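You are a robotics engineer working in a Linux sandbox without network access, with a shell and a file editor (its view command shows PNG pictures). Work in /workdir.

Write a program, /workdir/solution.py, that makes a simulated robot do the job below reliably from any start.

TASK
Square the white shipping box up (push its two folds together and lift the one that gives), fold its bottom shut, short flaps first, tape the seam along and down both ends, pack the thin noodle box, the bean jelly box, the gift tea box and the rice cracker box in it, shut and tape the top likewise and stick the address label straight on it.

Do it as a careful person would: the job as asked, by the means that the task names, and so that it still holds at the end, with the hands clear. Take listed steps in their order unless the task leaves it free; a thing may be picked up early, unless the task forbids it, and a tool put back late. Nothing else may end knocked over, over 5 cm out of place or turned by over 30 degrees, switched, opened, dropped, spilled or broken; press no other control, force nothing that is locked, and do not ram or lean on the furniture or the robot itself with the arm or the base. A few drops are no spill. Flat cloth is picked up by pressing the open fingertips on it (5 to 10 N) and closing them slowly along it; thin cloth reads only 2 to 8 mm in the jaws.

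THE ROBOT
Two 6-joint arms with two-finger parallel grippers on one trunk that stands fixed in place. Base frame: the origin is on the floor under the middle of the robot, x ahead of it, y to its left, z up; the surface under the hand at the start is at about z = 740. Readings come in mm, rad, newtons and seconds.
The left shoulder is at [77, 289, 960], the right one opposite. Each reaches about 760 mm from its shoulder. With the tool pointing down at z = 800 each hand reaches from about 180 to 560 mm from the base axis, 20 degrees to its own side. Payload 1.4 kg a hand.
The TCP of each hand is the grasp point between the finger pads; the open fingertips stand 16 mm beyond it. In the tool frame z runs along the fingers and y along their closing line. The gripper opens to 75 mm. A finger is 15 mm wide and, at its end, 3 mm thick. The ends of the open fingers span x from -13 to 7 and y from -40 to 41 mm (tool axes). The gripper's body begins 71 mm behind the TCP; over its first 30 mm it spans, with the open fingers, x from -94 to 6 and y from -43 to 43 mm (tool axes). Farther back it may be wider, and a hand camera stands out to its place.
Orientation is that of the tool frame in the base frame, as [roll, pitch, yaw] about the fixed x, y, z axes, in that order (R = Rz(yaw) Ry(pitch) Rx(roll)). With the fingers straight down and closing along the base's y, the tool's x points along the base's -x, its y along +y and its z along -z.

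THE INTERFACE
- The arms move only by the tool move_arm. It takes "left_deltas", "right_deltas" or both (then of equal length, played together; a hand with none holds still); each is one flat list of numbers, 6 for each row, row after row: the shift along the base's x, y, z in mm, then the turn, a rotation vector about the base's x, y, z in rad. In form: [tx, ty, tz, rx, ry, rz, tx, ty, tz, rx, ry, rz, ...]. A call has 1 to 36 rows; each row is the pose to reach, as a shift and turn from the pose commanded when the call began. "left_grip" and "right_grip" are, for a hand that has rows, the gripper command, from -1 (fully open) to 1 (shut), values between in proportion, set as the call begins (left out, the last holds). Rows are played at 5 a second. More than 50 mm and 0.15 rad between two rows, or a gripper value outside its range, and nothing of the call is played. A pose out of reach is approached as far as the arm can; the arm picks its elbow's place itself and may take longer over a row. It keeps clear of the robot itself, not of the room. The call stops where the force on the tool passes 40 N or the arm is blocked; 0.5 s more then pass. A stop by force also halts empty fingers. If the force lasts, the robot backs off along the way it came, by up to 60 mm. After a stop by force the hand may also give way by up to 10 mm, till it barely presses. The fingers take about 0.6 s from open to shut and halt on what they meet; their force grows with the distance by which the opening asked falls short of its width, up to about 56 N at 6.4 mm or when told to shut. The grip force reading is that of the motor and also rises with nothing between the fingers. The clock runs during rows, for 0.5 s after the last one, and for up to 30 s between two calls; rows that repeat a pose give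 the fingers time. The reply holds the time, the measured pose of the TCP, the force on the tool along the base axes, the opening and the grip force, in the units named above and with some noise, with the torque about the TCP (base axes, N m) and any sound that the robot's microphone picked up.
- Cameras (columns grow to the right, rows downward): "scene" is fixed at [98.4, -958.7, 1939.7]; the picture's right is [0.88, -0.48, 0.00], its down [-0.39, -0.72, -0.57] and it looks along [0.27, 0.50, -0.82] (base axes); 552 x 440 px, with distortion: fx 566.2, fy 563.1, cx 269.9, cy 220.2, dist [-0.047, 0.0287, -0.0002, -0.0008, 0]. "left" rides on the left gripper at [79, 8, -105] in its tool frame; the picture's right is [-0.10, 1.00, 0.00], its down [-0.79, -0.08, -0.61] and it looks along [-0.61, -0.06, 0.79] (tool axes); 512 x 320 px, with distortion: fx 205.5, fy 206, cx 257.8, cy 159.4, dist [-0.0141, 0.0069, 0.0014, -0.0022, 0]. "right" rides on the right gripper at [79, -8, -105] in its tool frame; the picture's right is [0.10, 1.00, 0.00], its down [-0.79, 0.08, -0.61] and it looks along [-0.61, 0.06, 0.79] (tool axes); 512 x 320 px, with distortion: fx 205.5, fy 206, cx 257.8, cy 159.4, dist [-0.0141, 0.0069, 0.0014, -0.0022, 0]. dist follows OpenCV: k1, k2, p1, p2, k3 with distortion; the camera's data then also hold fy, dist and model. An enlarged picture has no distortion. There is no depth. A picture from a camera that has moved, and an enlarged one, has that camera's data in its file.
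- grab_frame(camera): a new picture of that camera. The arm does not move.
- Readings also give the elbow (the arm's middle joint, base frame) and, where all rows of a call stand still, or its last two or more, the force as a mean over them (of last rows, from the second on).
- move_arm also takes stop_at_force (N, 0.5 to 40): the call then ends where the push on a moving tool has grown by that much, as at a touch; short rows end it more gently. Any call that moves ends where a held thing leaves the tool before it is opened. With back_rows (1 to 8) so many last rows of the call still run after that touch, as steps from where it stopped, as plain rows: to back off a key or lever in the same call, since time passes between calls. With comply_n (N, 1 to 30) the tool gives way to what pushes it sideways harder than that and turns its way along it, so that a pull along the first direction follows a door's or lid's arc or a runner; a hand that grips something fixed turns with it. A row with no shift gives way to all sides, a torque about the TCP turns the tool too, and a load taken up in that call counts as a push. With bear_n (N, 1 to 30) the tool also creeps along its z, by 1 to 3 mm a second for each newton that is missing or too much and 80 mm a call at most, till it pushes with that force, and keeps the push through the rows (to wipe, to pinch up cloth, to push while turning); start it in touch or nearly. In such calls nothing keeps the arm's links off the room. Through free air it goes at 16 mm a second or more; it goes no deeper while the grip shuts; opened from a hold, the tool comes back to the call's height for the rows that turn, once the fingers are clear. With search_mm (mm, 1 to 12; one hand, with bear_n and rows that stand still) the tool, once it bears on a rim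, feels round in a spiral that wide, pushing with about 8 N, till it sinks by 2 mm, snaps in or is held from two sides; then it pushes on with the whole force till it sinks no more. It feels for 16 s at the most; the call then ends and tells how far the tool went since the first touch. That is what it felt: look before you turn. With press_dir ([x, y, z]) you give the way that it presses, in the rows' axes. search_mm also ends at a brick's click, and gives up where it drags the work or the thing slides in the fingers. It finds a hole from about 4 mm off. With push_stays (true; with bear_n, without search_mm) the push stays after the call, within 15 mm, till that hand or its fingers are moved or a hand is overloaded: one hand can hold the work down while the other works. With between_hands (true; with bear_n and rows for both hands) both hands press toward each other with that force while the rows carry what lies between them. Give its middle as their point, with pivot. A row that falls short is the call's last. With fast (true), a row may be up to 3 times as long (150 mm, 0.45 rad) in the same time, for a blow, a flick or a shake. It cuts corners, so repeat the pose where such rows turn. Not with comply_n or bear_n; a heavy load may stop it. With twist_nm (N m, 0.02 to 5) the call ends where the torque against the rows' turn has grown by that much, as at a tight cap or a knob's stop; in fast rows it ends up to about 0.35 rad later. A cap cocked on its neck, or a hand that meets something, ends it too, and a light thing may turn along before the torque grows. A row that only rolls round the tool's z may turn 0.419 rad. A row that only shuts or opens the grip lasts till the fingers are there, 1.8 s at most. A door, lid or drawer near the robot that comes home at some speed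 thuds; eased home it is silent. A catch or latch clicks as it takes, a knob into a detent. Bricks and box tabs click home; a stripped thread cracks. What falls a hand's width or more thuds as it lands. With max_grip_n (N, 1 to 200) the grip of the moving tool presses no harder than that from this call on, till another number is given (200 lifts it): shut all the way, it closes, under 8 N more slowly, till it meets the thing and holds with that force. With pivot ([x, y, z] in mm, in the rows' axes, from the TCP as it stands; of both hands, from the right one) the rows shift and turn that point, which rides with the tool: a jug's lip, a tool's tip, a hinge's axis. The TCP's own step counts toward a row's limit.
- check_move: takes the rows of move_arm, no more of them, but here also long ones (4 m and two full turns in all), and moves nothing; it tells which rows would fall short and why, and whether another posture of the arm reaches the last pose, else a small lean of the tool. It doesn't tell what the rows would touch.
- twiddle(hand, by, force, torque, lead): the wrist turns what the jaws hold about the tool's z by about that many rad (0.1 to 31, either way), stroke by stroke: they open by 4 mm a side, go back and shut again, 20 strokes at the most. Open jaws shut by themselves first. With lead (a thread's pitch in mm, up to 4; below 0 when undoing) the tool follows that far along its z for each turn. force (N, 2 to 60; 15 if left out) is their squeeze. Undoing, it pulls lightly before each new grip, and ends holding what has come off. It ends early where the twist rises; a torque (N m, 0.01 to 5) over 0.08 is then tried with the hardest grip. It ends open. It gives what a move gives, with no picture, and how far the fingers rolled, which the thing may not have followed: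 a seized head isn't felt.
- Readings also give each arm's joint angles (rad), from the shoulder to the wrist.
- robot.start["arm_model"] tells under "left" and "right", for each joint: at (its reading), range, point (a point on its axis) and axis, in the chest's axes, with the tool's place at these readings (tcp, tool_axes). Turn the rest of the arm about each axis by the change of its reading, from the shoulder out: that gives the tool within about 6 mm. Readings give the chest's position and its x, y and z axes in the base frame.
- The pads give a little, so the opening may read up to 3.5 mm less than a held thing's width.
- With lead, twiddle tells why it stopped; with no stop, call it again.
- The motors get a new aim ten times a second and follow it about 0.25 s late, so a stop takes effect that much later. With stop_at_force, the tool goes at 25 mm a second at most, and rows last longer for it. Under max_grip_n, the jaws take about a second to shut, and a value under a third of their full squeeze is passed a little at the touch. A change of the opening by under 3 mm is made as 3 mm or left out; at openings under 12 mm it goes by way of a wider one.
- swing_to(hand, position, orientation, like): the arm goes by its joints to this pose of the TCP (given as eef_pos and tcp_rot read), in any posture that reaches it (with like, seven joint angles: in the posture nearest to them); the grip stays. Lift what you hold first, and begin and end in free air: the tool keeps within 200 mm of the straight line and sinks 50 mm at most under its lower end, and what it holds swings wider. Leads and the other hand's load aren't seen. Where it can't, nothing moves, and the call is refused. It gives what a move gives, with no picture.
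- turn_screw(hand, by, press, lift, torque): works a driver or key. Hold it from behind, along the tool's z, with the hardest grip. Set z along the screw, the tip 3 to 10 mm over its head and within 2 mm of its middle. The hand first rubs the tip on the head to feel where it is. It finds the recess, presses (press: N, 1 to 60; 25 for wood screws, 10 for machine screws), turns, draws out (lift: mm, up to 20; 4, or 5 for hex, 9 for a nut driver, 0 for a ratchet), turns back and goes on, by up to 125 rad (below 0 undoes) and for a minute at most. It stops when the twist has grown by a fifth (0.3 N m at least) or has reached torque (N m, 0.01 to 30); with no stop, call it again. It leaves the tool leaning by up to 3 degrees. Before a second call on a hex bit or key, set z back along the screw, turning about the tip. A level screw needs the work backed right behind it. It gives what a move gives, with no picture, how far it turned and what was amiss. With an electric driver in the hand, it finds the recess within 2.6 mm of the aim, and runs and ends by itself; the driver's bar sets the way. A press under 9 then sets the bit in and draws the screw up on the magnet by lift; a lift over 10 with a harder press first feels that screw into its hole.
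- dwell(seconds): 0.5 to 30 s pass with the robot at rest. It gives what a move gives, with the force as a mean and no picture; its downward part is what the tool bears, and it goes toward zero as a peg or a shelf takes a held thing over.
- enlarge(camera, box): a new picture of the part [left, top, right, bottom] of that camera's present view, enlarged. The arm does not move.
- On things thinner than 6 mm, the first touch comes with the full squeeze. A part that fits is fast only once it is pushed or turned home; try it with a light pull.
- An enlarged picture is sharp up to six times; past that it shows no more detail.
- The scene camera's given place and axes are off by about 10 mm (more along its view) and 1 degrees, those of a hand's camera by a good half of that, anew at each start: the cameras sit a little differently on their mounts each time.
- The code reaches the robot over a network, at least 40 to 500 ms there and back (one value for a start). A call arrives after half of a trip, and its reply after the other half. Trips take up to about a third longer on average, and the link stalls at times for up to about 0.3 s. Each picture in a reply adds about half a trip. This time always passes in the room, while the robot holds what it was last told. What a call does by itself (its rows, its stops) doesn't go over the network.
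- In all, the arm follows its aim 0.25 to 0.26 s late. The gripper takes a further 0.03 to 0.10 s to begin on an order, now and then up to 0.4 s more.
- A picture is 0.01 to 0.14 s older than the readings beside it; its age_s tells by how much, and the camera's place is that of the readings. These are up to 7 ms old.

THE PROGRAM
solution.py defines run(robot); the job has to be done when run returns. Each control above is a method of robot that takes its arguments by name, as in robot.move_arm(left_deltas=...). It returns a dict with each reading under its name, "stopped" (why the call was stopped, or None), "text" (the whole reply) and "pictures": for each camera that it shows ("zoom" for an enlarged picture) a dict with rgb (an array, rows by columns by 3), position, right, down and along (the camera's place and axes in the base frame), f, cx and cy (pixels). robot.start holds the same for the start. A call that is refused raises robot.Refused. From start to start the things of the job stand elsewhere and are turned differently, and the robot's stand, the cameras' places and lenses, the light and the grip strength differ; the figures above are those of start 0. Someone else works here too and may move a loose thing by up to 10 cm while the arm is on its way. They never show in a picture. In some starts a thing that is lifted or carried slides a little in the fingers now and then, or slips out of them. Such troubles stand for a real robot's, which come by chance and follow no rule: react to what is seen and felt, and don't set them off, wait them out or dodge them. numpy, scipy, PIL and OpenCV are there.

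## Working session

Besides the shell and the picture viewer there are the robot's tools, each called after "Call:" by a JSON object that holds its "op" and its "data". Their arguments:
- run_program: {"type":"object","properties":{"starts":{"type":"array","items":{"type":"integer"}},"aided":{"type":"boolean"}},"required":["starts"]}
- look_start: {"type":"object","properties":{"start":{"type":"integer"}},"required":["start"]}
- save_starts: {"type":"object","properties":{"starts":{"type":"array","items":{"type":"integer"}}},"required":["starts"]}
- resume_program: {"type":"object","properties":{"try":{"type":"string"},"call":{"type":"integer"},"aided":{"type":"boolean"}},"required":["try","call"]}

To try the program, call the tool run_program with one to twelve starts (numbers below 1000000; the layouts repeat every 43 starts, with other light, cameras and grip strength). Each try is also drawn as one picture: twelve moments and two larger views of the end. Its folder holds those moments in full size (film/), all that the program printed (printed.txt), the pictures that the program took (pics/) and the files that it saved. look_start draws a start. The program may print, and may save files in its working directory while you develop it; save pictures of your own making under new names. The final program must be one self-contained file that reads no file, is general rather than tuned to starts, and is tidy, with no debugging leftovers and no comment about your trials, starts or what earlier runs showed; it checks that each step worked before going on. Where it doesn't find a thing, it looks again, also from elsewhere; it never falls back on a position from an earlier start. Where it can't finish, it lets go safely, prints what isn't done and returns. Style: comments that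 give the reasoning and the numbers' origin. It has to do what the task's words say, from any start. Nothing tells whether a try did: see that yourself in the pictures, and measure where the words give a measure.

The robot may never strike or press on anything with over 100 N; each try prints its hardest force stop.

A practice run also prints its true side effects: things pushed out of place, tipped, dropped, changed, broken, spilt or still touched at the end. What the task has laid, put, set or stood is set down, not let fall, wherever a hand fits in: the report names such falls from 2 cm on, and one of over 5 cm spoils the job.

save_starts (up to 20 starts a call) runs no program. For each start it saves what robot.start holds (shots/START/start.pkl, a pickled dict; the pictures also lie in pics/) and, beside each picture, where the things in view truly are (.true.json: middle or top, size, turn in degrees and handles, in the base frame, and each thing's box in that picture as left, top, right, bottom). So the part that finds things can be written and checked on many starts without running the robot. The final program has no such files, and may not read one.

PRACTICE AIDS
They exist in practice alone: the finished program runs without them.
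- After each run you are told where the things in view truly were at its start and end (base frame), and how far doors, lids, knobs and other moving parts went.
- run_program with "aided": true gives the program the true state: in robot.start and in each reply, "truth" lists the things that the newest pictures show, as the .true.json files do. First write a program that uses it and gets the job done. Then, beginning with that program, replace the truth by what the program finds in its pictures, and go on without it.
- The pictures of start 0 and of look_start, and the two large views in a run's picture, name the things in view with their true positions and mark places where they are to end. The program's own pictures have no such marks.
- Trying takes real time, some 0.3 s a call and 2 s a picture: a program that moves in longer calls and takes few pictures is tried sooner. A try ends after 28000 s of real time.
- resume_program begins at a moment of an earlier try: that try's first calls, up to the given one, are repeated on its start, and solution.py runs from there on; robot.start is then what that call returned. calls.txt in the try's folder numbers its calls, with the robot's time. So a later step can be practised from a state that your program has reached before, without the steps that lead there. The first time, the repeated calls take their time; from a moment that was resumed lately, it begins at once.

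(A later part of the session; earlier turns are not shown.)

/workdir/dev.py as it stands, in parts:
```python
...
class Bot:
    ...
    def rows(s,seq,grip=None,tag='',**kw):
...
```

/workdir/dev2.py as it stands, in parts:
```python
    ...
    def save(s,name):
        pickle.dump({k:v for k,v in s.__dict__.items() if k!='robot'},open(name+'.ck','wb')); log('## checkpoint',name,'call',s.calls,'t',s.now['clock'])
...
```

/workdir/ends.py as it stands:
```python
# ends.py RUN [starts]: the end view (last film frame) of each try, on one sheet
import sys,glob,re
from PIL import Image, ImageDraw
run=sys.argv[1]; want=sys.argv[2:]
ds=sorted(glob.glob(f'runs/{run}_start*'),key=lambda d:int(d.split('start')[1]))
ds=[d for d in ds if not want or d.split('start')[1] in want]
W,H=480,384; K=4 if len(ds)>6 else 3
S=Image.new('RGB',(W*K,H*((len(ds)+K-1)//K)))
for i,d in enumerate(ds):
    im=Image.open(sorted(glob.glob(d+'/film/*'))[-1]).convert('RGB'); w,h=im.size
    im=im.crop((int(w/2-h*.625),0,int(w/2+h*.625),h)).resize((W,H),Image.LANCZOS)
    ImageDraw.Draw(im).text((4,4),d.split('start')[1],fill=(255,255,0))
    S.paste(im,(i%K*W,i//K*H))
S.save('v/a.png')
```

View /workdir/v/a.png

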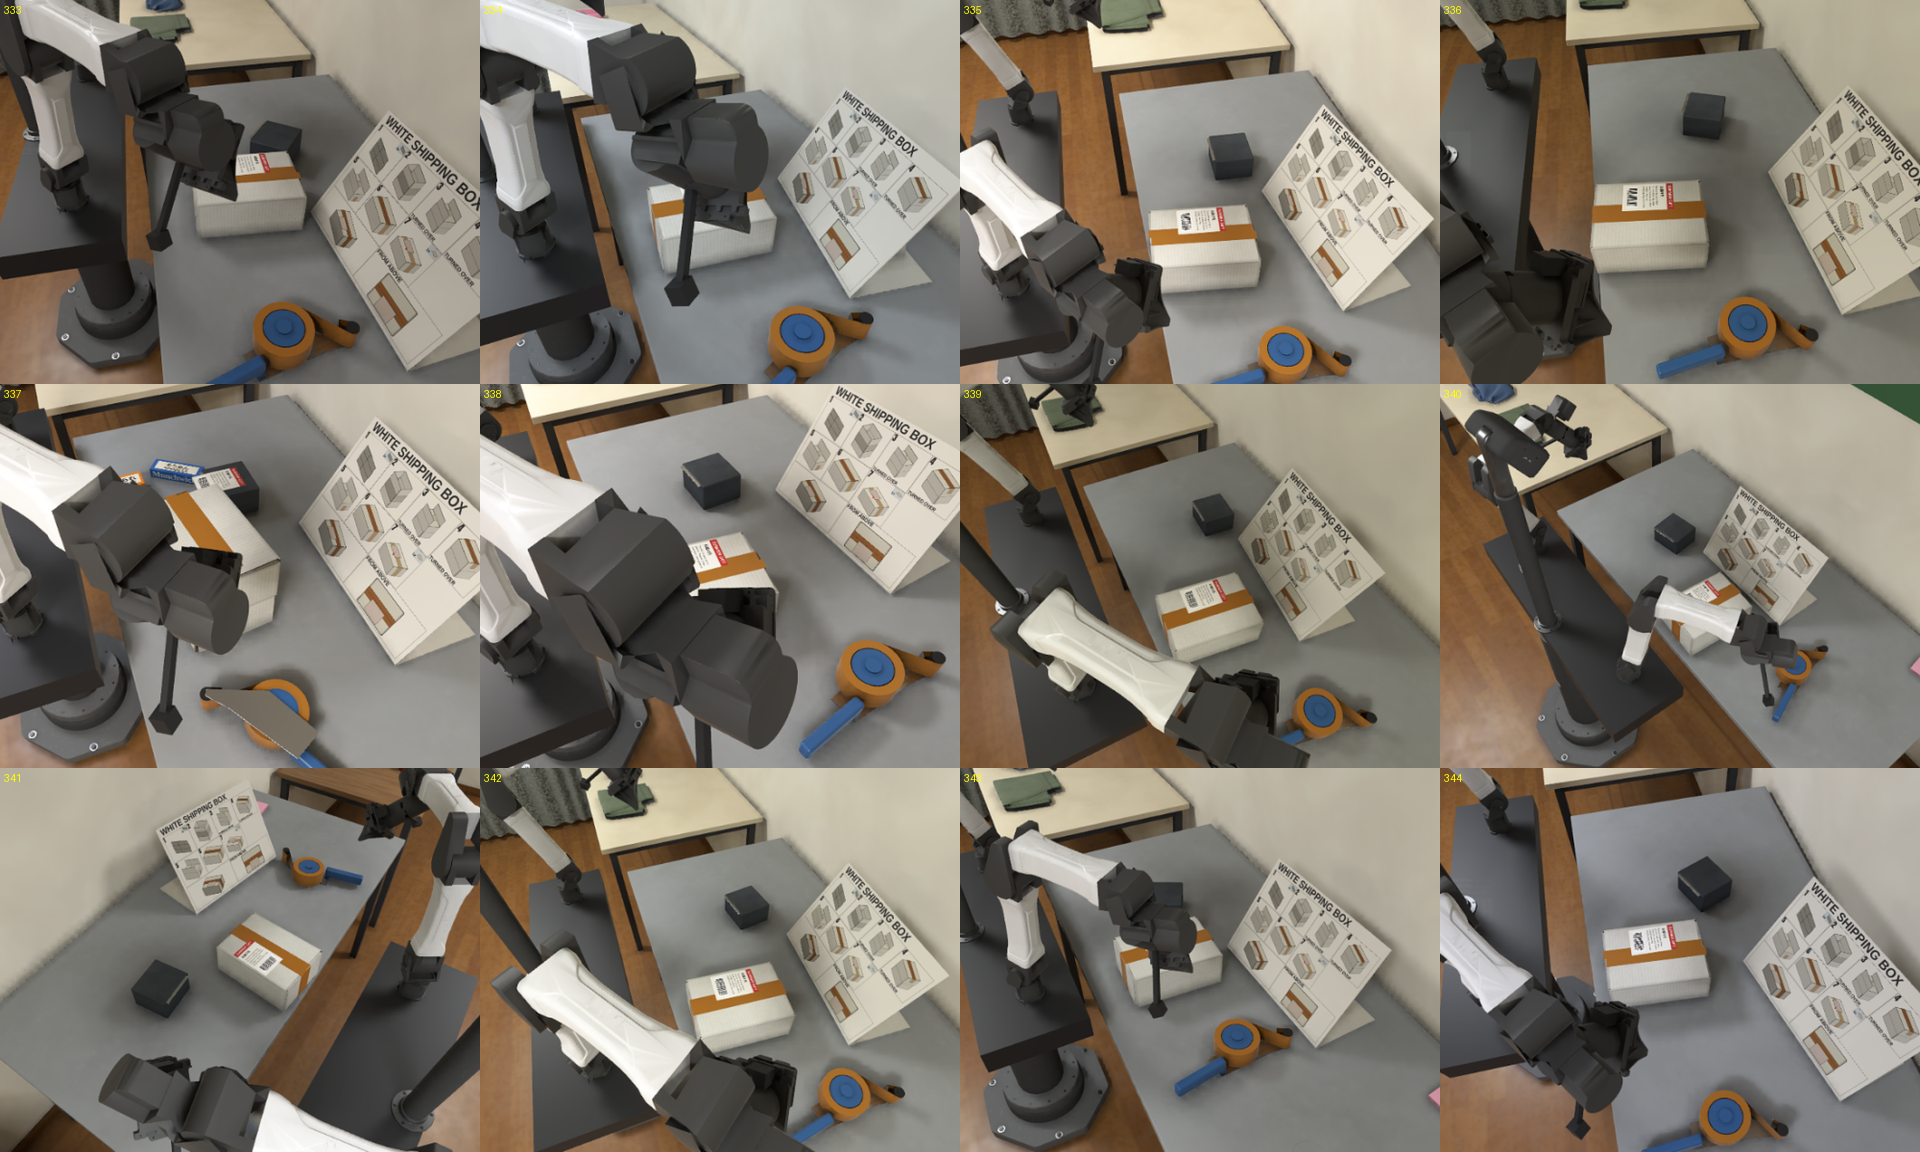

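```bash
cd /workdir && grep -H "left the tool" runs/*/printed.txt | sed 's/; the commanded.*//' | sed 's/stopped in row//' | cut -c1-150; ls runs | sed 's/_.*//' | sort | uniq -c | awk '$1>=8' | tr '\n' ' '; cat src/vision.py
```

```text
runs/076_start13/printed.txt:Trouble with packing:  4 (right hand): the held thing left the tool
runs/076_start2/printed.txt:Trouble with taping the top:  5 (right hand): the held thing left the tool
runs/076_start6/printed.txt:Trouble with packing:  5 (right hand): the held thing left the tool
runs/076_start6/printed.txt:Trouble with packing:  5 (left hand): the held thing left the tool
runs/080_start54/printed.txt:Trouble with packing:  5 (right hand): the held thing left the tool
runs/080_start55/printed.txt:Trouble with packing:  5 (left hand): the held thing left the tool
runs/080_start57/printed.txt:Trouble with making room:  2 (right hand): the held thing left the tool
runs/080_start57/printed.txt:Trouble with letting go:  1 (right hand): the held thing left the tool
runs/081_start30/printed.txt:Trouble with packing:  3 (left hand): the held thing left the tool
runs/084_start30/printed.txt:Trouble with pack:  4 (left hand): the held thing left the tool
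runs/089_start116/printed.txt:Trouble with taping the top:  6 (right hand): the held thing left the tool
runs/089_start46/printed.txt:Trouble with taping the bottom:  5 (right hand): the held thing left the tool
runs/089_start46/printed.txt:Trouble with packing:  4 (right hand): the held thing left the tool
runs/089_start62/printed.txt:Trouble with packing:  5 (right hand): the held thing left the tool
runs/089_start62/printed.txt:Trouble with taping the top:  8 (right hand): the held thing left the tool
runs/089_start70/printed.txt:Trouble with packing:  1 (left hand): the held thing left the tool
runs/089_start70/printed.txt:Trouble with taping the top:  5 (right hand): the held thing left the tool
runs/090_start109/printed.txt:Trouble with packing:  5 (right hand): the held thing left the tool
runs/091_start90/printed.txt:Trouble with taping the bottom:  7 (right hand): the held thing left the tool
runs/091_start94/printed.txt:Trouble with packing:  2 (left hand): the held thing left the tool
runs/097_start107/printed.txt:Trouble with taping the bottom:  5 (right hand): the held thing left the tool
runs/097_start111/printed.txt:Trouble with taping the bottom:  7 (right hand): the held thing left the tool
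runs/097_start115/printed.txt:Trouble with packing:  7 (right hand): the held thing left the tool
runs/097_start115/printed.txt:Trouble with taping the top:  5 (right hand): the held thing left the tool
runs/097_start152/printed.txt:Trouble with packing:  3 (left hand): the held thing left the tool
runs/097_start159/printed.txt:Trouble with taping the bottom:  7 (right hand): the held thing left the tool
runs/097_start159/printed.txt:Trouble with packing:  4 (left hand): the held thing left the tool
runs/097_start159/printed.txt:Trouble with packing:  5 (left hand): the held thing left the tool
runs/100_start34/printed.txt:Trouble with packing:  5 (right hand): the held thing left the tool
runs/100_start37/printed.txt:Trouble with packing:  7 (right hand): the held thing left the tool
runs/100_start41/printed.txt:Trouble with laying the label on:  1 (left hand): the held thing left the tool
runs/103_start75/printed.txt:Trouble with packing:  5 (right hand): the held thing left the tool
runs/107_start337/printed.txt:Trouble with taping the bottom:  1 (right hand): the held thing left the tool
      8 072       8 073       8 076      12 080      12 081      12 089      12 091      12 097      12 100      12 104      12 107 from core import *


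# ---------------------------------------------------------------- seeing

def colour(hue, width=22.0):
    """A channel that is high where a picture has a strong colour of this hue (degrees)."""
    def channel(rgb):
        r, g, b = np.moveaxis(rgb / (rgb.max(2, keepdims=True) + 15), 2, 0)
        x, y = r - (g + b) / 2, 0.866 * (g - b)
        ahead, beside = x * cosd(hue) + y * sind(hue), y * cosd(hue) - x * sind(hue)
        return np.maximum(ahead - 0.4 * np.abs(beside) / np.tan(np.radians(width)), 0)
    return channel


def white(rgb):
    """Brightness on a log scale, so that an edge is as strong in any exposure."""
    return np.log(rgb.min(2) + 25)


def dark(rgb):
    return -np.log(rgb.max(2) + 25)


RED, BROWN, GREEN, BLUE, PURPLE = colour(0, 14), colour(28, 16), colour(120, 30), colour(215), colour(272)


class View:
    """A hand camera's picture without its distortion, and where it was truly taken."""

    def __init__(self, picture, hand, arms, joints, gaps):
        self.hand, self.arms, self.joints, self.gaps = hand, arms, joints, gaps
        self.focus, self.centre = vec(picture['f'], picture.get('fy', picture['f'])), vec(picture['cx'], picture['cy'])
        lens = np.array([[self.focus[0], 0, self.centre[0]], [0, self.focus[1], self.centre[1]], [0, 0, 1]])
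        flat = lambda image: cv2.undistort(image.astype(np.float32), lens, np.array(picture.get('dist', np.zeros(5)), float))
        self.covered = flat(np.ones(picture['rgb'].shape[:2])) > 0.99
        rgb = cv2.GaussianBlur(flat(picture['rgb']), (0, 0), 0.7)
        grey = rgb[(rgb.min(2) > 0.7 * rgb.max(2)) & (rgb.min(2) > 70)].sum(0) + 1      # table, card and walls
        self.rgb = (rgb * grey.mean() / grey).astype(np.float32)
        p, R = arms[hand].chain(joints[hand])[:2]
        axes = Rotation.from_matrix(np.c_[picture['right'], picture['down'], picture['along']]).as_matrix()
        self.mount = R.T @ (picture['position'] - p), R.T @ axes
        self.sag = arms[hand].sag(joints[hand])
        self.images = {}
        self.update()

    def image(self, channel):
        if channel not in self.images:
            self.images[channel] = np.float32(channel(self.rgb))
        return self.images[channel]

    def camera(self, error):
        p, R = self.arms[self.hand].true_pose(self.joints[self.hand], error, self.sag)
        return p + R @ (self.mount[0] + self.mount[1] @ error[11:14]), R @ self.mount[1] @ expm(error[14:17])

    def update(self):
        """Takes over the arms' present calibration, and masks out what the robot hides."""
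        self.place, self.axes = self.camera(self.arms[self.hand].error)
        hidden = np.uint8(~self.covered)
        for h, arm in self.arms.items():
            for part in arm.parts(self.joints[h], self.gaps[h])[:3 if h == self.hand else None]:
                rim = (part[:, None, :3] + (part[:, 3:, None] + 5) * np.vstack([self.axes.T, -self.axes.T])).reshape(-1, 3)
                rim = rim[(rim - self.place) @ self.axes[:, 2] > 15]
                if len(rim) > 2:
                    cv2.fillConvexPoly(hidden, cv2.convexHull(np.int32(self.project(rim).clip(-4000, 4000))), 1)
        hidden[[0, -1]] = hidden[:, [0, -1]] = 1
        self.clear = cv2.dilate(hidden, np.ones((5, 5))) == 0

    def project(self, points, camera=None):
        place, axes = camera or (self.place, self.axes)
        local = (points - place) @ axes
        return local[..., :2] / np.maximum(local[..., 2:], 1) * self.focus + self.centre

    def on_level(self, pixels, height):
        """The points at this height that these pixels show."""
        rays = np.c_[(pixels - self.centre) / self.focus, np.ones(len(pixels))] @ self.axes.T
        return self.place + rays * (height - self.place[2]) / np.minimum(rays[:, 2:], -1e-3)

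    def index(self, pixels):
        rows, columns = self.clear.shape
        return np.clip(pixels[..., 1] + 0.5, 0, rows - 1).astype(int), np.clip(pixels[..., 0] + 0.5, 0, columns - 1).astype(int)

    def detail(self, p):
        """How well the view shows the surroundings of a place on the table."""
        points = p + np.array([(a, b, 0) for a in (-50, 0, 50) for b in (-50, 0, 50)])
        sight = p - self.place
        shown = self.clear[self.index(self.project(points))].mean() * (sight @ self.axes[:, 2] > 30)
        return shown ** 2 * abs(sight[2]) / np.linalg.norm(sight) ** 3

    def sample(self, channel, points):
        """The channel's value at these points; nan where the view does not show them."""
        at = self.index(self.project(points))
        return np.where(self.clear[at], self.image(channel)[at], np.nan)

    def edge_distances(self, channel):
        """For each of 16 directions, the distance (px) to the nearest edge that rises that way."""
        dx, dy = (cv2.Sobel(cv2.GaussianBlur(self.image(channel), (0, 0), 0.7), cv2.CV_32F, *d) for d in ((1, 0), (0, 1)))
        edges = (cv2.Canny(np.int16(1000 * dx), np.int16(1000 * dy), 130, 200, L2gradient=True) > 0) & self.clear
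        angle = np.degrees(np.arctan2(dy, dx))
        return np.array([cv2.distanceTransform(np.uint8(~(edges & (np.abs(wrap(angle - 22.5 * k)) < 20))), cv2.DIST_L2, 3)
                         for k in range(16)]).clip(0, 99)

    def outline(self, points, along, inward, faces):
        """Where a shape's edge points lie in the picture, their normals there, and which of them can be seen."""
        pixels = self.project(points)
        step = self.project(points + along) - pixels
        length = np.linalg.norm(step, axis=-1, keepdims=True) + 1e-9
        normal = step[..., ::-1] * [-1, 1] / length
        normal *= np.where(((self.project(points + inward) - pixels) * normal).sum(-1, keepdims=True) < 0, -1, 1)
        sight = self.place - points
        a, b = ((sight * face).sum(-1) > 0 for face in faces)
        seen = (a ^ b) & (sight @ self.axes[:, 2] < -25) & self.clear[self.index(pixels)]
        return pixels, normal, seen

    def edges_near(self, shape, pose, reach):
        """The strongest edge within `reach` px of each of the shape's points: which points, where, normals, strengths, how many are in view."""
        pixels, normal, seen = self.outline(*shape.at(pose))
        steps = np.arange(-reach - 1, reach + 1.01, 0.5)
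        lines = pixels[:, None] + steps[:, None] * normal[:, None]
        beside = normal[:, None, ::-1] * [1.5, -1.5]
        image = self.image(shape.channel)
        profile = sum(map_coordinates(image, np.moveaxis(lines + k * beside, 2, 0)[::-1], order=1, mode='nearest') for k in (-1, 0, 1)) / 3
        rise = (profile[:, 2:] - profile[:, :-2]) * self.clear[self.index(lines[:, 1:-1])]
        peak = (rise[:, 1:-1] >= rise[:, :-2]) & (rise[:, 1:-1] > rise[:, 2:])
        best = np.argmax(peak * rise[:, 1:-1] * np.exp(-(steps[2:-2] / reach) ** 2), 1) + 1
        a, b, c = (rise[np.arange(len(best)), best + k] for k in (-1, 0, 1))
        offset = steps[best + 1] + 0.25 * np.clip((a - c) / np.minimum(a - 2 * b + c, -1e-9), -2, 2)
        found = np.flatnonzero(seen & (b > 0.025) & (b >= np.maximum(a, c)))
        return found, (pixels + offset[:, None] * normal)[found], normal[found], b[found], seen.sum()


class Shape:
    """A thing's edges as points in its own frame, whose origin lies `floor` mm over the table.

    An edge is (start, end, normal of one face, normal of the other, direction into the thing). It is seen where
    just one of the faces looks at the camera, and there the channel rises into the thing."""
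    wide_shears = (0,)
    sunk = 0                    # how far off its height may seem to be (mm)

    def __init__(self, channel, edges, step, leans=1, floor=0.0):
        self.channel, self.leans, self.floor, rows = channel, leans, floor, []
        for a, b, *directions in np.array(edges, float):
            n = max(1, round(np.linalg.norm(b - a) / step))
            rows += [(a + (b - a) * (k + 0.5) / n, unit(b - a), *directions) for k in range(n)]
        self.rows = np.array(rows).transpose(1, 0, 2)

    def at(self, pose):
        """pose: x, y, yaw and, if given, shear, height, roll and pitch (mm, degrees)."""
        x, y, yaw, shear, height, roll, pitch = np.r_[pose, np.zeros(7 - len(pose))]
        frame = np.eye(3)
        frame[[0, self.leans], self.leans] = sind(shear), cosd(shear)
        frame = turn(Z, yaw) @ turn(X, roll) @ turn(Y, pitch) @ frame
        points, along, inward = self.rows[[0, 1, 4]] @ frame.T
        return points + vec(x, y, TABLE + self.floor + height), along, inward, self.rows[2:4] @ np.linalg.inv(frame)


def cuboid(size, foot=(0, 0, 0)):
    """The edges of a cuboid whose underside's middle is at `foot`."""
    half, edges = vec(*size) / 2, []
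    middle = vec(*foot) + half * Z
    for along, first, second in ((X, Y, Z), (Y, Z, X), (Z, X, Y)):
        for a in (first, -first):
            for b in (second, -second):
                edges.append((middle + (a + b - along) * half, middle + (a + b + along) * half, a, b, -(a + b)))
    return edges


def border(*corners):
    """The edges of a level patch along these corners, which go round it counterclockwise."""
    corners = np.array(corners, float)
    return [(a, b, Z, -Z, unit(cross(Z, b - a))) for a, b in zip(corners, corners[1:])]


def search(shape, views, places, yaws, slack=5.0, shears=(0,)):
    """The poses of the grid that lay the shape's edges on those of the pictures best, within `slack` px; the best first."""
    places = np.c_[places, np.zeros(len(places))]
    turns = [(yaw, shear) for yaw in yaws for shear in shears]
    scores = np.zeros((len(turns), len(places)))
    for view in views:
        distances = view.edge_distances(shape.channel)
        for score, turned in zip(scores, turns):
            points, *rest = shape.at((0, 0, *turned))
            pixels, normal, seen = view.outline(points + places[:, None], *rest)
            direction = np.rint(np.arctan2(normal[..., 1], normal[..., 0]) * 8 / np.pi).astype(int) % 16
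            match = np.maximum(1 - (distances[(direction, *view.index(pixels))] / slack) ** 2, 0)
            score += (seen * (match - 0.3)).sum(1)              # 0.3: what a wrong pose finds by chance
    best = []
    for k in np.argsort(-scores, axis=None)[:400]:
        pose = np.r_[places[k % len(places), :2], turns[k // len(places)]]
        if len(best) < 4 and all(np.abs(pose - other).max() > 17 for other in best):
            best.append(pose)
    return best


def grid(centre, reach, step):
    steps = np.arange(-(reach // step), reach // step + 1) * step
    return np.array([(centre[0] + a, centre[1] + b) for a in steps for b in steps if np.hypot(a, b) <= reach + step / 2])


class Match:
    """A shape's pose, refined on the pictures. spread: how far each of the pose's numbers may plausibly be off."""

    def __init__(self, shape, views, pose, spread=(15, 15, 8), reaches=(7, 4, 2.5)):
        self.shape, self.views = shape, views
        free = np.flatnonzero(spread)
        start = np.r_[pose, np.zeros(7 - len(pose))]
        scale = np.eye(7)[free] * np.array(spread)[free, None]
        x = np.zeros(len(free))
        for reach in reaches:
            self.edges = [view.edges_near(shape, start + x @ scale, reach) for view in views]
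            x = least_squares(lambda x: np.r_[self.misses(start + x @ scale), x], x, loss='cauchy', f_scale=reach / 3.5, max_nfev=12).x
        self.pose = start + x @ scale
        hit = np.abs(self.misses(self.pose)) < 1.2
        self.hits, self.seen = int(hit.sum()), sum(e[4] for e in self.edges)
        self.share = self.hits / max(self.seen, 1)
        self.score = hit @ np.minimum(np.concatenate([e[3] for e in self.edges]) / 0.07, 1) - 0.3 * self.seen      # shadows have soft edges

    def misses(self, pose, cameras=None):
        points = self.shape.at(pose)[0]
        return np.concatenate([((view.project(points[found], cameras and cameras[k]) - pixels) * normal).sum(1)
                               for k, (view, (found, pixels, normal, *_)) in enumerate(zip(self.views, self.edges))])


def best_match(shape, views, poses, **options):
    return max((Match(shape, views, pose, **options) for pose in poses), key=lambda match: match.score)


def shows(match, hits, share):
    """Whether at least so many edge points, and that share of those in view, were found."""
    return match is not None and match.hits >= hits and match.share >= share


def nearby(shape, views, guess, good, shears=(0,)):
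    """The shape within 30 mm and 9 degrees of the guess, if that share of its edges is found there."""
    poses = search(shape, views, grid(guess, 30, 6), guess[2] + np.arange(-9, 10, 3), 4, shears)
    match = best_match(shape, views, poses, spread=(15, 15, 8, max(shears), shape.sunk))
    return match if shows(match, 20, good) else None


def around(shape, views, guess, good, shears=(0,), reach=170):
    """The shape near the guess, or else as far from it as a push or a slip may have taken it."""
    wide = lambda: search(shape, views, grid(guess, reach, 6 + reach / 40), guess[2] + np.arange(-45, 46, 5), 6, shape.wide_shears)
    return nearby(shape, views, guess, good, shears) or best_match(shape, views, wide(), spread=(15, 15, 8, max(shears)))


def locate(shape, views, height, yaws, channel=None, reach=45, allowed=lambda p: True):
    """Finds a coloured thing anywhere on the table: patches of its colour tell where to try its shape."""
    spots = []
    for view in views:
        strong = np.uint8((view.image(channel or shape.channel) > 0.2) & view.clear)
        _, _, stats, middles = cv2.connectedComponentsWithStats(cv2.morphologyEx(strong, cv2.MORPH_CLOSE, np.ones((5, 5))))
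        for p, area in zip(view.on_level(middles[1:], TABLE + height), stats[1:, cv2.CC_STAT_AREA]):
            if 15 < area < 25000 and 170 < p[0] < 820 and -900 < p[1] < 500 and allowed(p):
                spots.append(p)
    spots, matches = np.array(spots), []
    while len(spots) and len(matches) < 4:
        near = np.linalg.norm(spots - spots[:, None], axis=2) < 35
        group = near[near.sum(1).argmax()]
        p, spots = spots[group].mean(0), spots[~group]
        close = sorted(views, key=lambda view: -view.detail(p))[:4]
        matches.append(best_match(shape, close, search(shape, close, grid(p, reach, 7), yaws, slack=4)))
    return max((m for m in matches if allowed(m.pose)), key=lambda m: m.score, default=None)


def flat_carton():
    """The flaps of the flat carton's upper layer; the origin lies under the middle of the lower layer's long wall."""
    edges = []
    for left, right, end in ((-117, 47, 133), (53, 287, 137)):
        at = lambda along, across: (along, across, np.interp(along, [-120, 50], [7.5, 13.5]))
        edges += border(at(right, 56), at(right, end), at(left, end), at(left, 56))
        edges += border(at(left, -56), at(left, -end), at(right, -end), at(right, -56))
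    return Shape(white, edges, 12)


def panel(middle, a, b, normal):
    """The edges of a rectangle that reaches by a and by b either way from its middle, seen from one side only."""
    return [(middle + side - along, middle + side + along, normal, 0 * Z, -unit(side)) for side, along in ((a, b), (-a, b), (b, a), (-b, a))]


class Carton(Shape):
    """The opened carton as white panels between dark slots and creases.

    axis: the way the tube runs; flaps: at which of its ends (-1, 1) the flaps still stand out;
    lids: whether the other ends are shut, rather than left out of the shape."""

    def __init__(self, axis, flaps, lids=True):
        across = Y + Z - axis
        low, high = (137 if end in flaps else 52.3 for end in (-1, 1))
        self.size = 247 * X + 177 * across + (low + high) * axis
        middle, edges = self.size[2] / 2 * Z + (low - high) / 2 * axis, []
        for out, along, far, half, hinge in ((X, across, 123.5, 88.5, 47), (across, X, 88.5, 123.5, 50.5)):
            for n in (out, -out):
                edges += panel(middle + far * n, (half - 1) * along, (hinge - 1) * axis, n)
                for end in flaps:
                    edges += panel(middle + far * n + end * (hinge + 43.5) * axis, (half - 6.5) * along, 42.5 * axis, n)
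        for end in {-1, 1} - set(flaps) if lids else ():
            edges += panel(middle + end * 52.3 * axis, 117 * X, 87 * across, end * axis)
        self.shears = (-12, 0, 12) if len(flaps) == 2 else (0,)
        super().__init__(white, edges, 16, leans=int(across.argmax()))


class Item(Shape):
    """One of the goods, upright or on its side, lying `floor` mm over the table."""
    sunk = 4                    # to a camera this close, the arm's error in height is several px

    def __init__(self, name, on_side=False, floor=0.0):
        (length, width, height), channel = GOODS[name]
        self.size = (length, height, width) if on_side else (length, width, height)
        super().__init__(channel, cuboid(self.size), 8, floor=floor)


FLAT = flat_carton()
TUBE, STANDING, BOTTOM_UP = Carton(Y, (-1, 1)), Carton(Z, (-1, 1)), Carton(Z, (-1,))
LYING, OPEN, SHUT = Carton(Y, (-1,)), Carton(Z, (1,)), Carton(Z, ())
WALLS = {BOTTOM_UP: Carton(Z, (-1,), False), SHUT: Carton(Z, (), False)}        # for a carton with half-folded flaps
TUBE.wide_shears = (0, 20, 40, 60)                      # it may have sunk back toward flat
# The gun's blue handle and hub; its x points from the handle to the roller.
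GUN = Shape(BLUE, cuboid((128, 22, 32), (-89.5, -18, 13))
            + border(*[(37.5 + 36.5 * cosd(a), 9 + 36.5 * sind(a), 55) for a in range(0, 361, 18)]), 10)
# The white of the label on its feeder; its x points to the red band, which takes the last 14 of its 114 mm.
LABEL = Shape(white, border((43, -38, 75), (43, 38, 75), (-57, 38, 75), (-57, -38, 75), (43, -38, 75)), 8)
# That band on the shut carton, in the label's frame; and by itself, drooping by 45 degrees from the hand that holds the label.
BAND = Shape(RED, panel(50 * X, 7 * X, 38 * Y, Z), 4, floor=SHUT.size[2])
HANGING_BAND = Shape(RED, panel(0 * X, 7 * unit(X - Z), 38 * Y, X + Z), 4, floor=SHUT.size[2] + 22)
GOODS = {'thin noodle box': ((140, 48, 28), BLUE), 'bean jelly box': ((130, 40, 30), PURPLE),
         'gift tea box': ((100, 52, 40), GREEN), 'rice cracker box': ((90, 54, 40), BROWN)}

# What the makers' figures allow an arm's errors to be (see Arm.error).
ERRORS = np.r_[np.radians([1, 1, 1, 3, 3, 3, 0.7, 1.2]), 4, 3, 2, 5, 5, 7, np.radians([0.5, 0.5, 0.5])]
UNCALIBRATED = dict(spread=(30, 30, 10, 0, 15, 4, 4), reaches=(14, 9, 5, 2.5))


def calibrate(arms, views, guess):
    """Finds both arms' errors, and the flat carton's pose, from views of it. Returns the pose and the views that agree."""
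    matches = []
    for view in views:          # at first each view finds the carton by itself, with all six freedoms
        poses = search(FLAT, [view], grid(guess, 90, 12), guess[2] + np.arange(-15, 16, 5), slack=9)
        matches.append(best_match(FLAT, [view], poses[:2], **UNCALIBRATED))
    matches = [m for m in matches if m.share > 0.7 and m.hits > 30]
    if not matches:
        return guess, []
    x = np.r_[np.zeros(34), np.median([m.pose[:3] for m in matches], 0)]
    errors = lambda x: dict(zip(HANDS, x[:34].reshape(2, 17) * ERRORS))

    def misses(x):
        error = errors(x)
        return np.concatenate([m.misses(x[34:], [m.views[0].camera(error[m.views[0].hand])]) for m in matches])

    for scale in (6, 1.5, 0.8):
        # A view's points err together, so three px count as one standard deviation.
        robust = lambda r: np.sign(r) * scale * np.sqrt(np.log1p((r / scale) ** 2))
        x = least_squares(lambda x: np.r_[robust(misses(x)) / 2, x[:34]], x, max_nfev=12).x
        for h in HANDS:
            arms[h].error = errors(x)[h]
        for view in views:
            view.update()
        matches = [Match(FLAT, [view], x[34:], spread=(1, 1, 0.3), reaches=(scale + 2,)) for view in views]
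        matches = [m for m in matches if m.share > 0.6 and m.hits > 15]
        if not matches:
            break
    return x[34:], [m.views[0] for m in matches]


def table_edge(views, flat):
    """The x of the table's near edge, which runs along y: nearer than that, the views show the brown floor."""
    xs = np.arange(120, flat[0], 3.0)
    points = np.array([[(x, y, TABLE) for y in range(-600, 200, 20)] for x in xs])
    brown = np.concatenate([view.sample(BROWN, points) for view in views], 1)
    share = (brown > 0.15).sum(1) / (np.isfinite(brown).sum(1) + 1)
    return xs[share > 0.25].max(initial=xs[0])
```

```bash
cd /workdir && ls runs/107_start334/pics/*.png | tail -40 | xargs -n1 basename | tr '\n' ' '; cat runs/107_start334/pics/$(ls runs/107_start334/pics | grep json | tail -1)
```

```text
623_left.png 624_right.png 625_left.png 626_right.png 627_left.png 628_right.png 632_left.png 633_right.png 638_left.png 639_right.png 644_left.png 645_right.png 646_left.png 647_right.png 651_right.png 654_right.png 678_left.png 679_right.png 683_left.png 684_right.png 685_left.png 686_right.png 687_left.png 688_right.png 692_left.png 693_right.png 698_left.png 699_right.png 701_left.png 702_right.png 718_right.png 722_right.png 726_right.png 737_left.png 738_right.png 739_left.png 740_right.png 751_right.png 754_right.png 764_right.png {"position": [285.5, -703.7, 988.8], "right": [-0.4971, 0.8675, 0.0202], "down": [0.6911, 0.3817, 0.6138], "along": [0.5248, 0.3191, -0.7892], "f": 205.5, "cx": 257.8, "cy": 159.4, "fy": 206.0, "dist": [-0.0141, 0.0069, 0.0014, -0.0022, 0], "model": "radial", "age_s": 0.086}
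```

```bash
cd /workdir && cat > proof.py <<'E'
# proof.py RUN starts...: per try, the program's own last views: tape check (left,right), label (left,right), cropped
import sys,glob,re,os
from PIL import Image, ImageDraw
run=sys.argv[1]; rows=[]
for s in sys.argv[2:]:
    d=f'runs/{run}_start{s}/pics'
    fs=sorted((int(os.path.basename(f).split('_')[0]),f) for f in glob.glob(d+'/*.png'))
    n={k:f for k,f in fs}
    pairs=[k for k,f in fs if 'left' in f and 'right' in n.get(k+1,'')]
    trip=[k for k in pairs if k+2 in pairs and k+4 in pairs]
    rows.append((s,[n[trip[-1]],n[trip[-1]+1],n[pairs[-1]],n[pairs[-1]+1]]))
W,H=480,300
S=Image.new('RGB',(W*4,H*len(rows)))
for i,(s,fs) in enumerate(rows):
    for j,f in enumerate(fs):
        im=Image.open(f).convert('RGB')
        im=im.crop((200,0,512,195) if 'right' in f else (0,0,512,320)).resize((W,H),Image.LANCZOS)
        ImageDraw.Draw(im).text((4,4),s+' '+os.path.basename(f),fill=(255,0,0)); S.paste(im,(j*W,i*H))
S.save('v/a.png')
E
python3 proof.py 107 333 334 335 336
```

```text
(no output)
```

View /workdir/v/a.png

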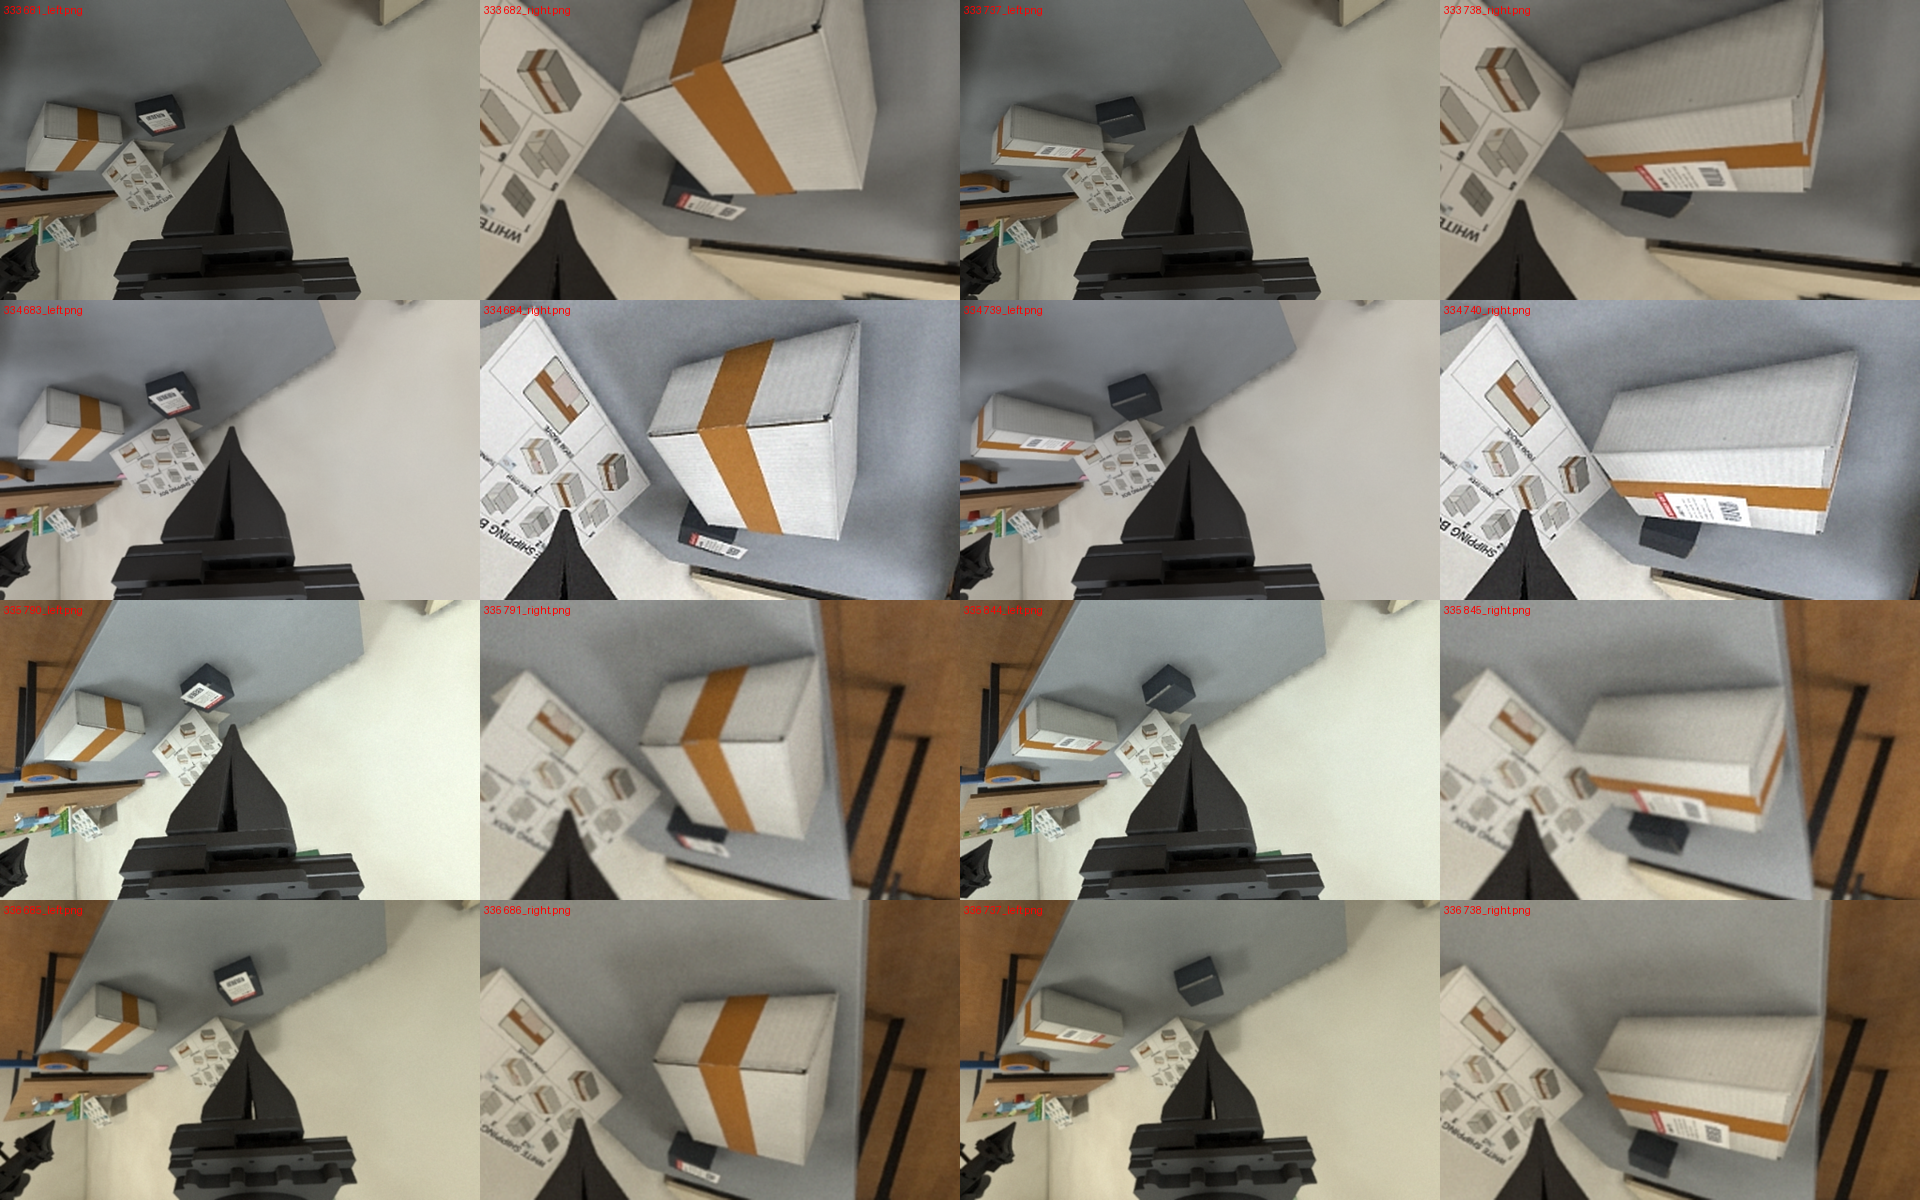

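```bash
cd /workdir && sed -i 's/W,H=480,300/W,H=400,250/; s/else (0,0,512,320)/else (0,40,312,235)/' proof.py && python3 proof.py 107 338 339 340 341 342 343 344
```

```text
(no output)
```

View /workdir/v/a.png

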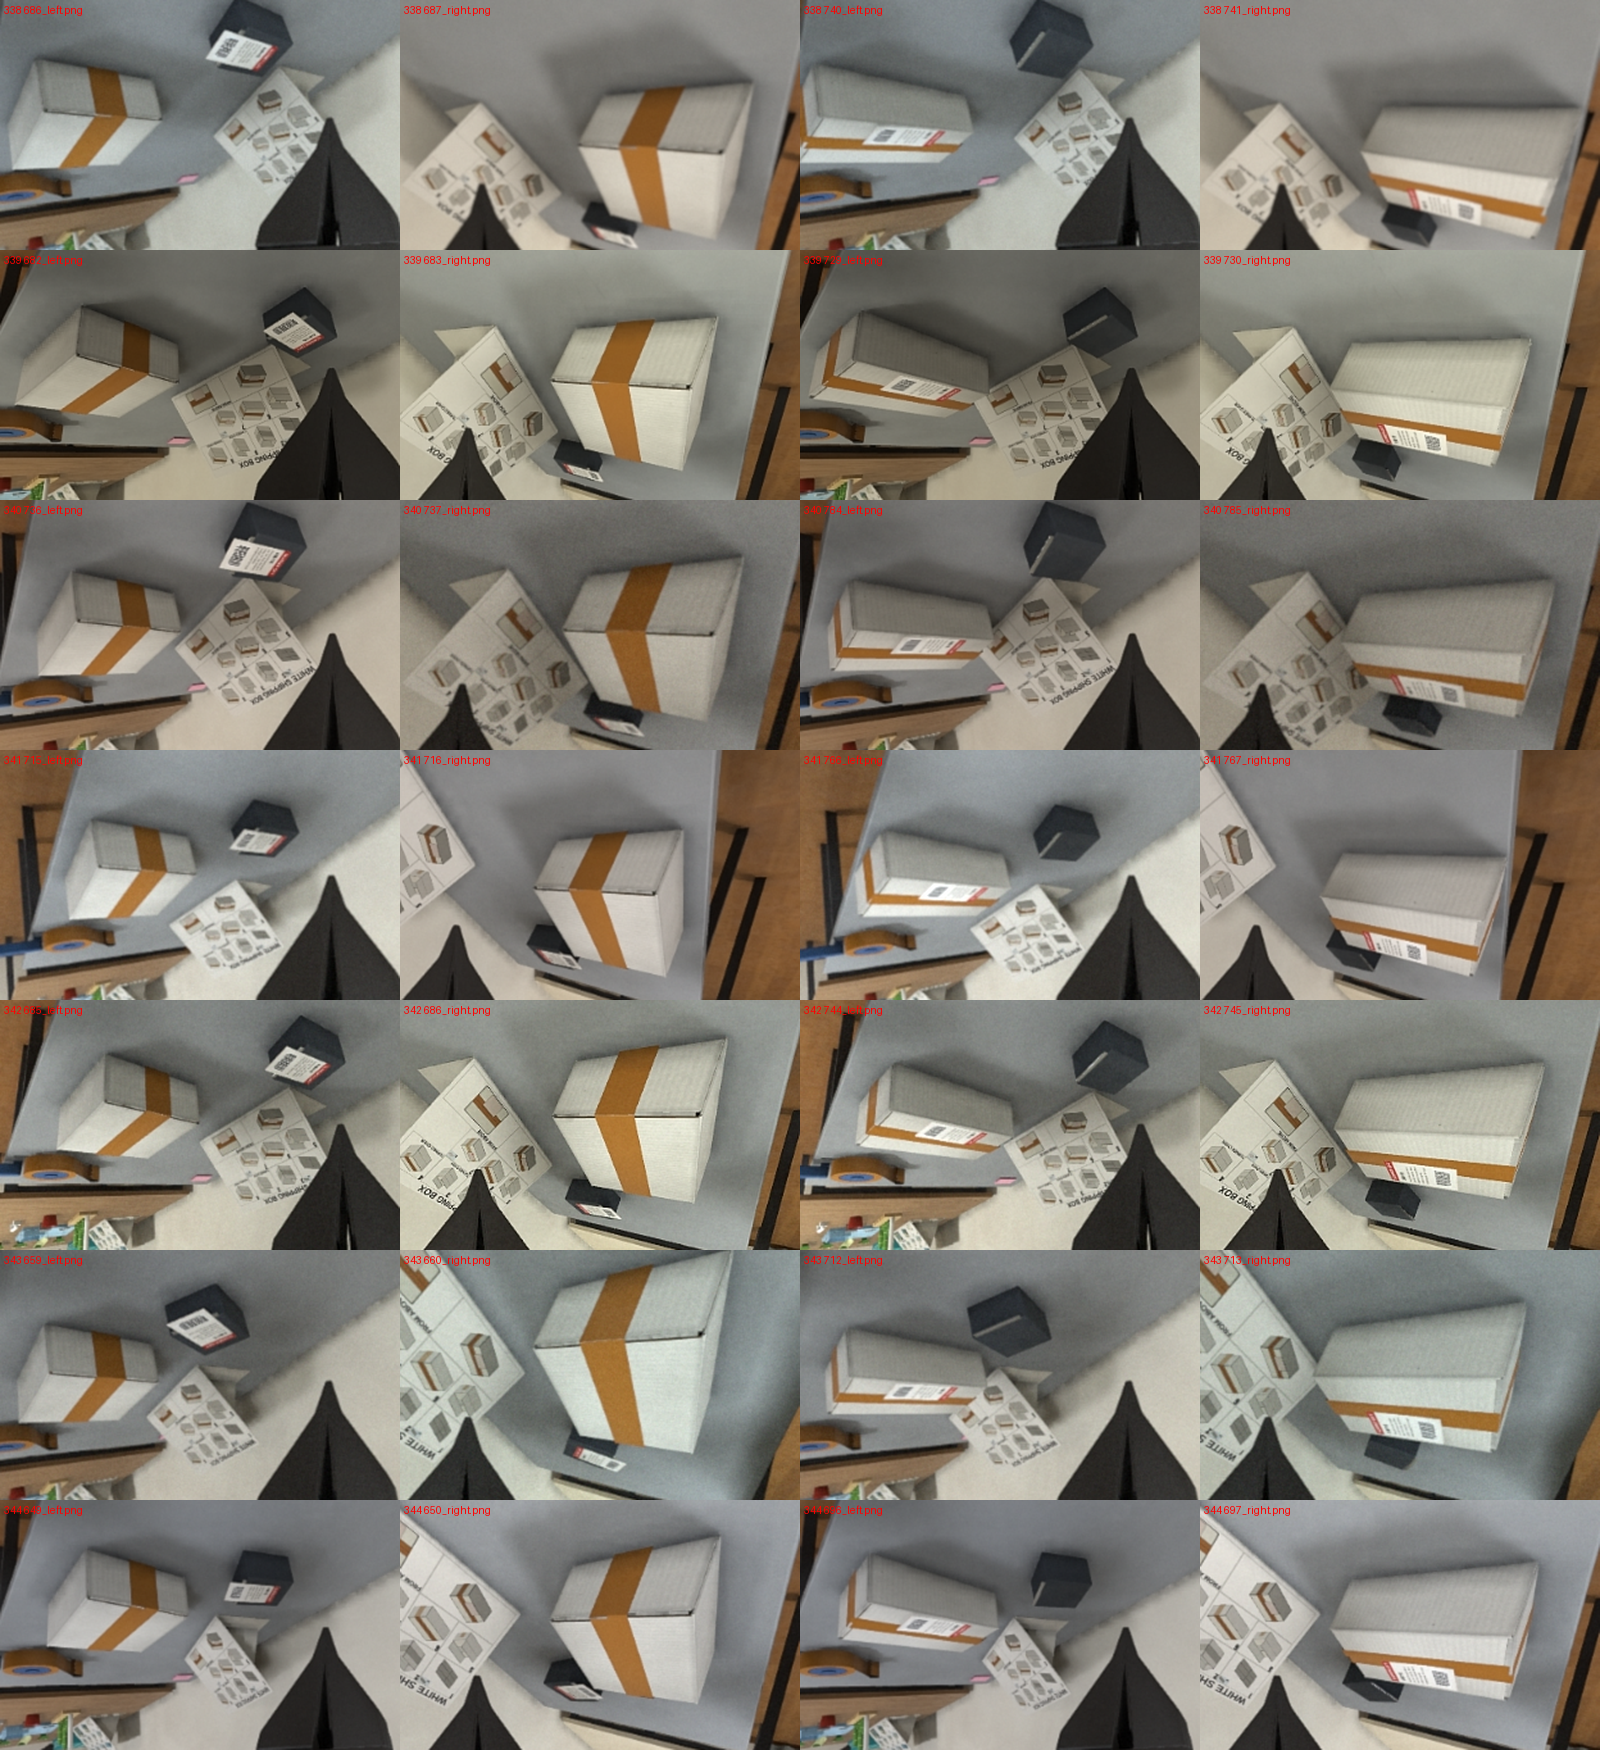

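```bash
cd /workdir; awk '$2>590 && $2<760' runs/107_start337/calls.txt | tr '\n' ';' | sed 's/ s move_arm/ m/g; s/ s grab_frame/ G/g'; ls runs/107_start337/film; ls runs/107_start337/pics/*.png | xargs -n1 basename | tr '\n' ' ' | sed 's/.png//g' | tail -c 900
```

```text
252 595.1 m;253 603.0 m;254 608.4 m;255 608.4 G;256 608.5 G;257 616.4 m;258 623.6 m;259 628.0 m;260 628.1 G;261 628.2 G;262 634.6 G;263 634.8 G;264 638.8 m;265 642.0 m;266 648.8 m;267 648.9 G;268 650.2 m;269 651.0 m;270 651.1 G;271 652.9 m;272 654.9 m;273 657.5 m;274 663.3 m;275 664.1 m;276 665.5 m;277 667.7 m;278 669.9 m;279 671.3 m;280 673.5 m;281 677.5 m;282 678.4 s swing_to;283 679.2 s swing_to;284 679.3 G;285 679.4 G;286 681.3 m;287 681.5 G;288 683.9 m;289 684.0 G;290 686.2 m;291 688.4 m;292 688.5 G;293 692.4 m;294 692.4 G;295 694.7 m;296 694.8 G;297 698.0 m;298 710.8 m;299 710.9 G;300 711.1 G;301 712.7 m;302 712.8 G;303 713.0 G;304 714.8 m;305 714.9 G;306 717.3 m;307 717.4 G;308 719.7 m;309 721.9 m;310 722.0 G;311 725.8 m;312 725.9 G;313 728.1 m;314 728.2 G;315 731.4 m;316 744.2 m;317 744.3 G;318 744.5 G;319 746.3 m;320 746.4 G;321 748.8 m;322 748.9 G;323 751.1 m;324 753.3 m;325 753.4 G;326 757.2 m;327 757.3 G;328 759.6 m;329 759.7 G;00_0s.png
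01_31s.png
02_56s.png
03_117s.png
04_156s.png
05_199s.png
06_256s.png
07_330s.png
08_419s.png
09_584s.png
10_722s.png
11_874s.png
t 089_left 090_right 097_left 098_right 104_left 105_right 112_left 113_right 119_left 120_right 126_left 127_right 133_left 134_right 140_left 141_right 165_left 166_right 181_left 182_right 196_left 197_right 198_left 200_right 236_left 237_right 238_left 239_right 249_right 254_right 280_left 281_right 282_left 283_right 284_left 285_right 290_left 291_right 295_left 296_right 301_left 302_right 303_left 304_right 309_right 312_right 326_left 327_right 329_left 332_left 335_right 337_right 339_right 342_left 343_right 345_left 346_right 348_left 350_left 354_right 356_right 358_right 361_left 362_right 364_left 366_left 369_right 371_right 373_right 377_left 378_right 380_left 381_right 383_left 385_left 388_right 390_right 392_right 396_left 397_right 399_left 401_left 404_right 406_right 408_right 411_left 412_right 414_left 415_right 417_left 419_left 423_right 425_right 427_right 
```

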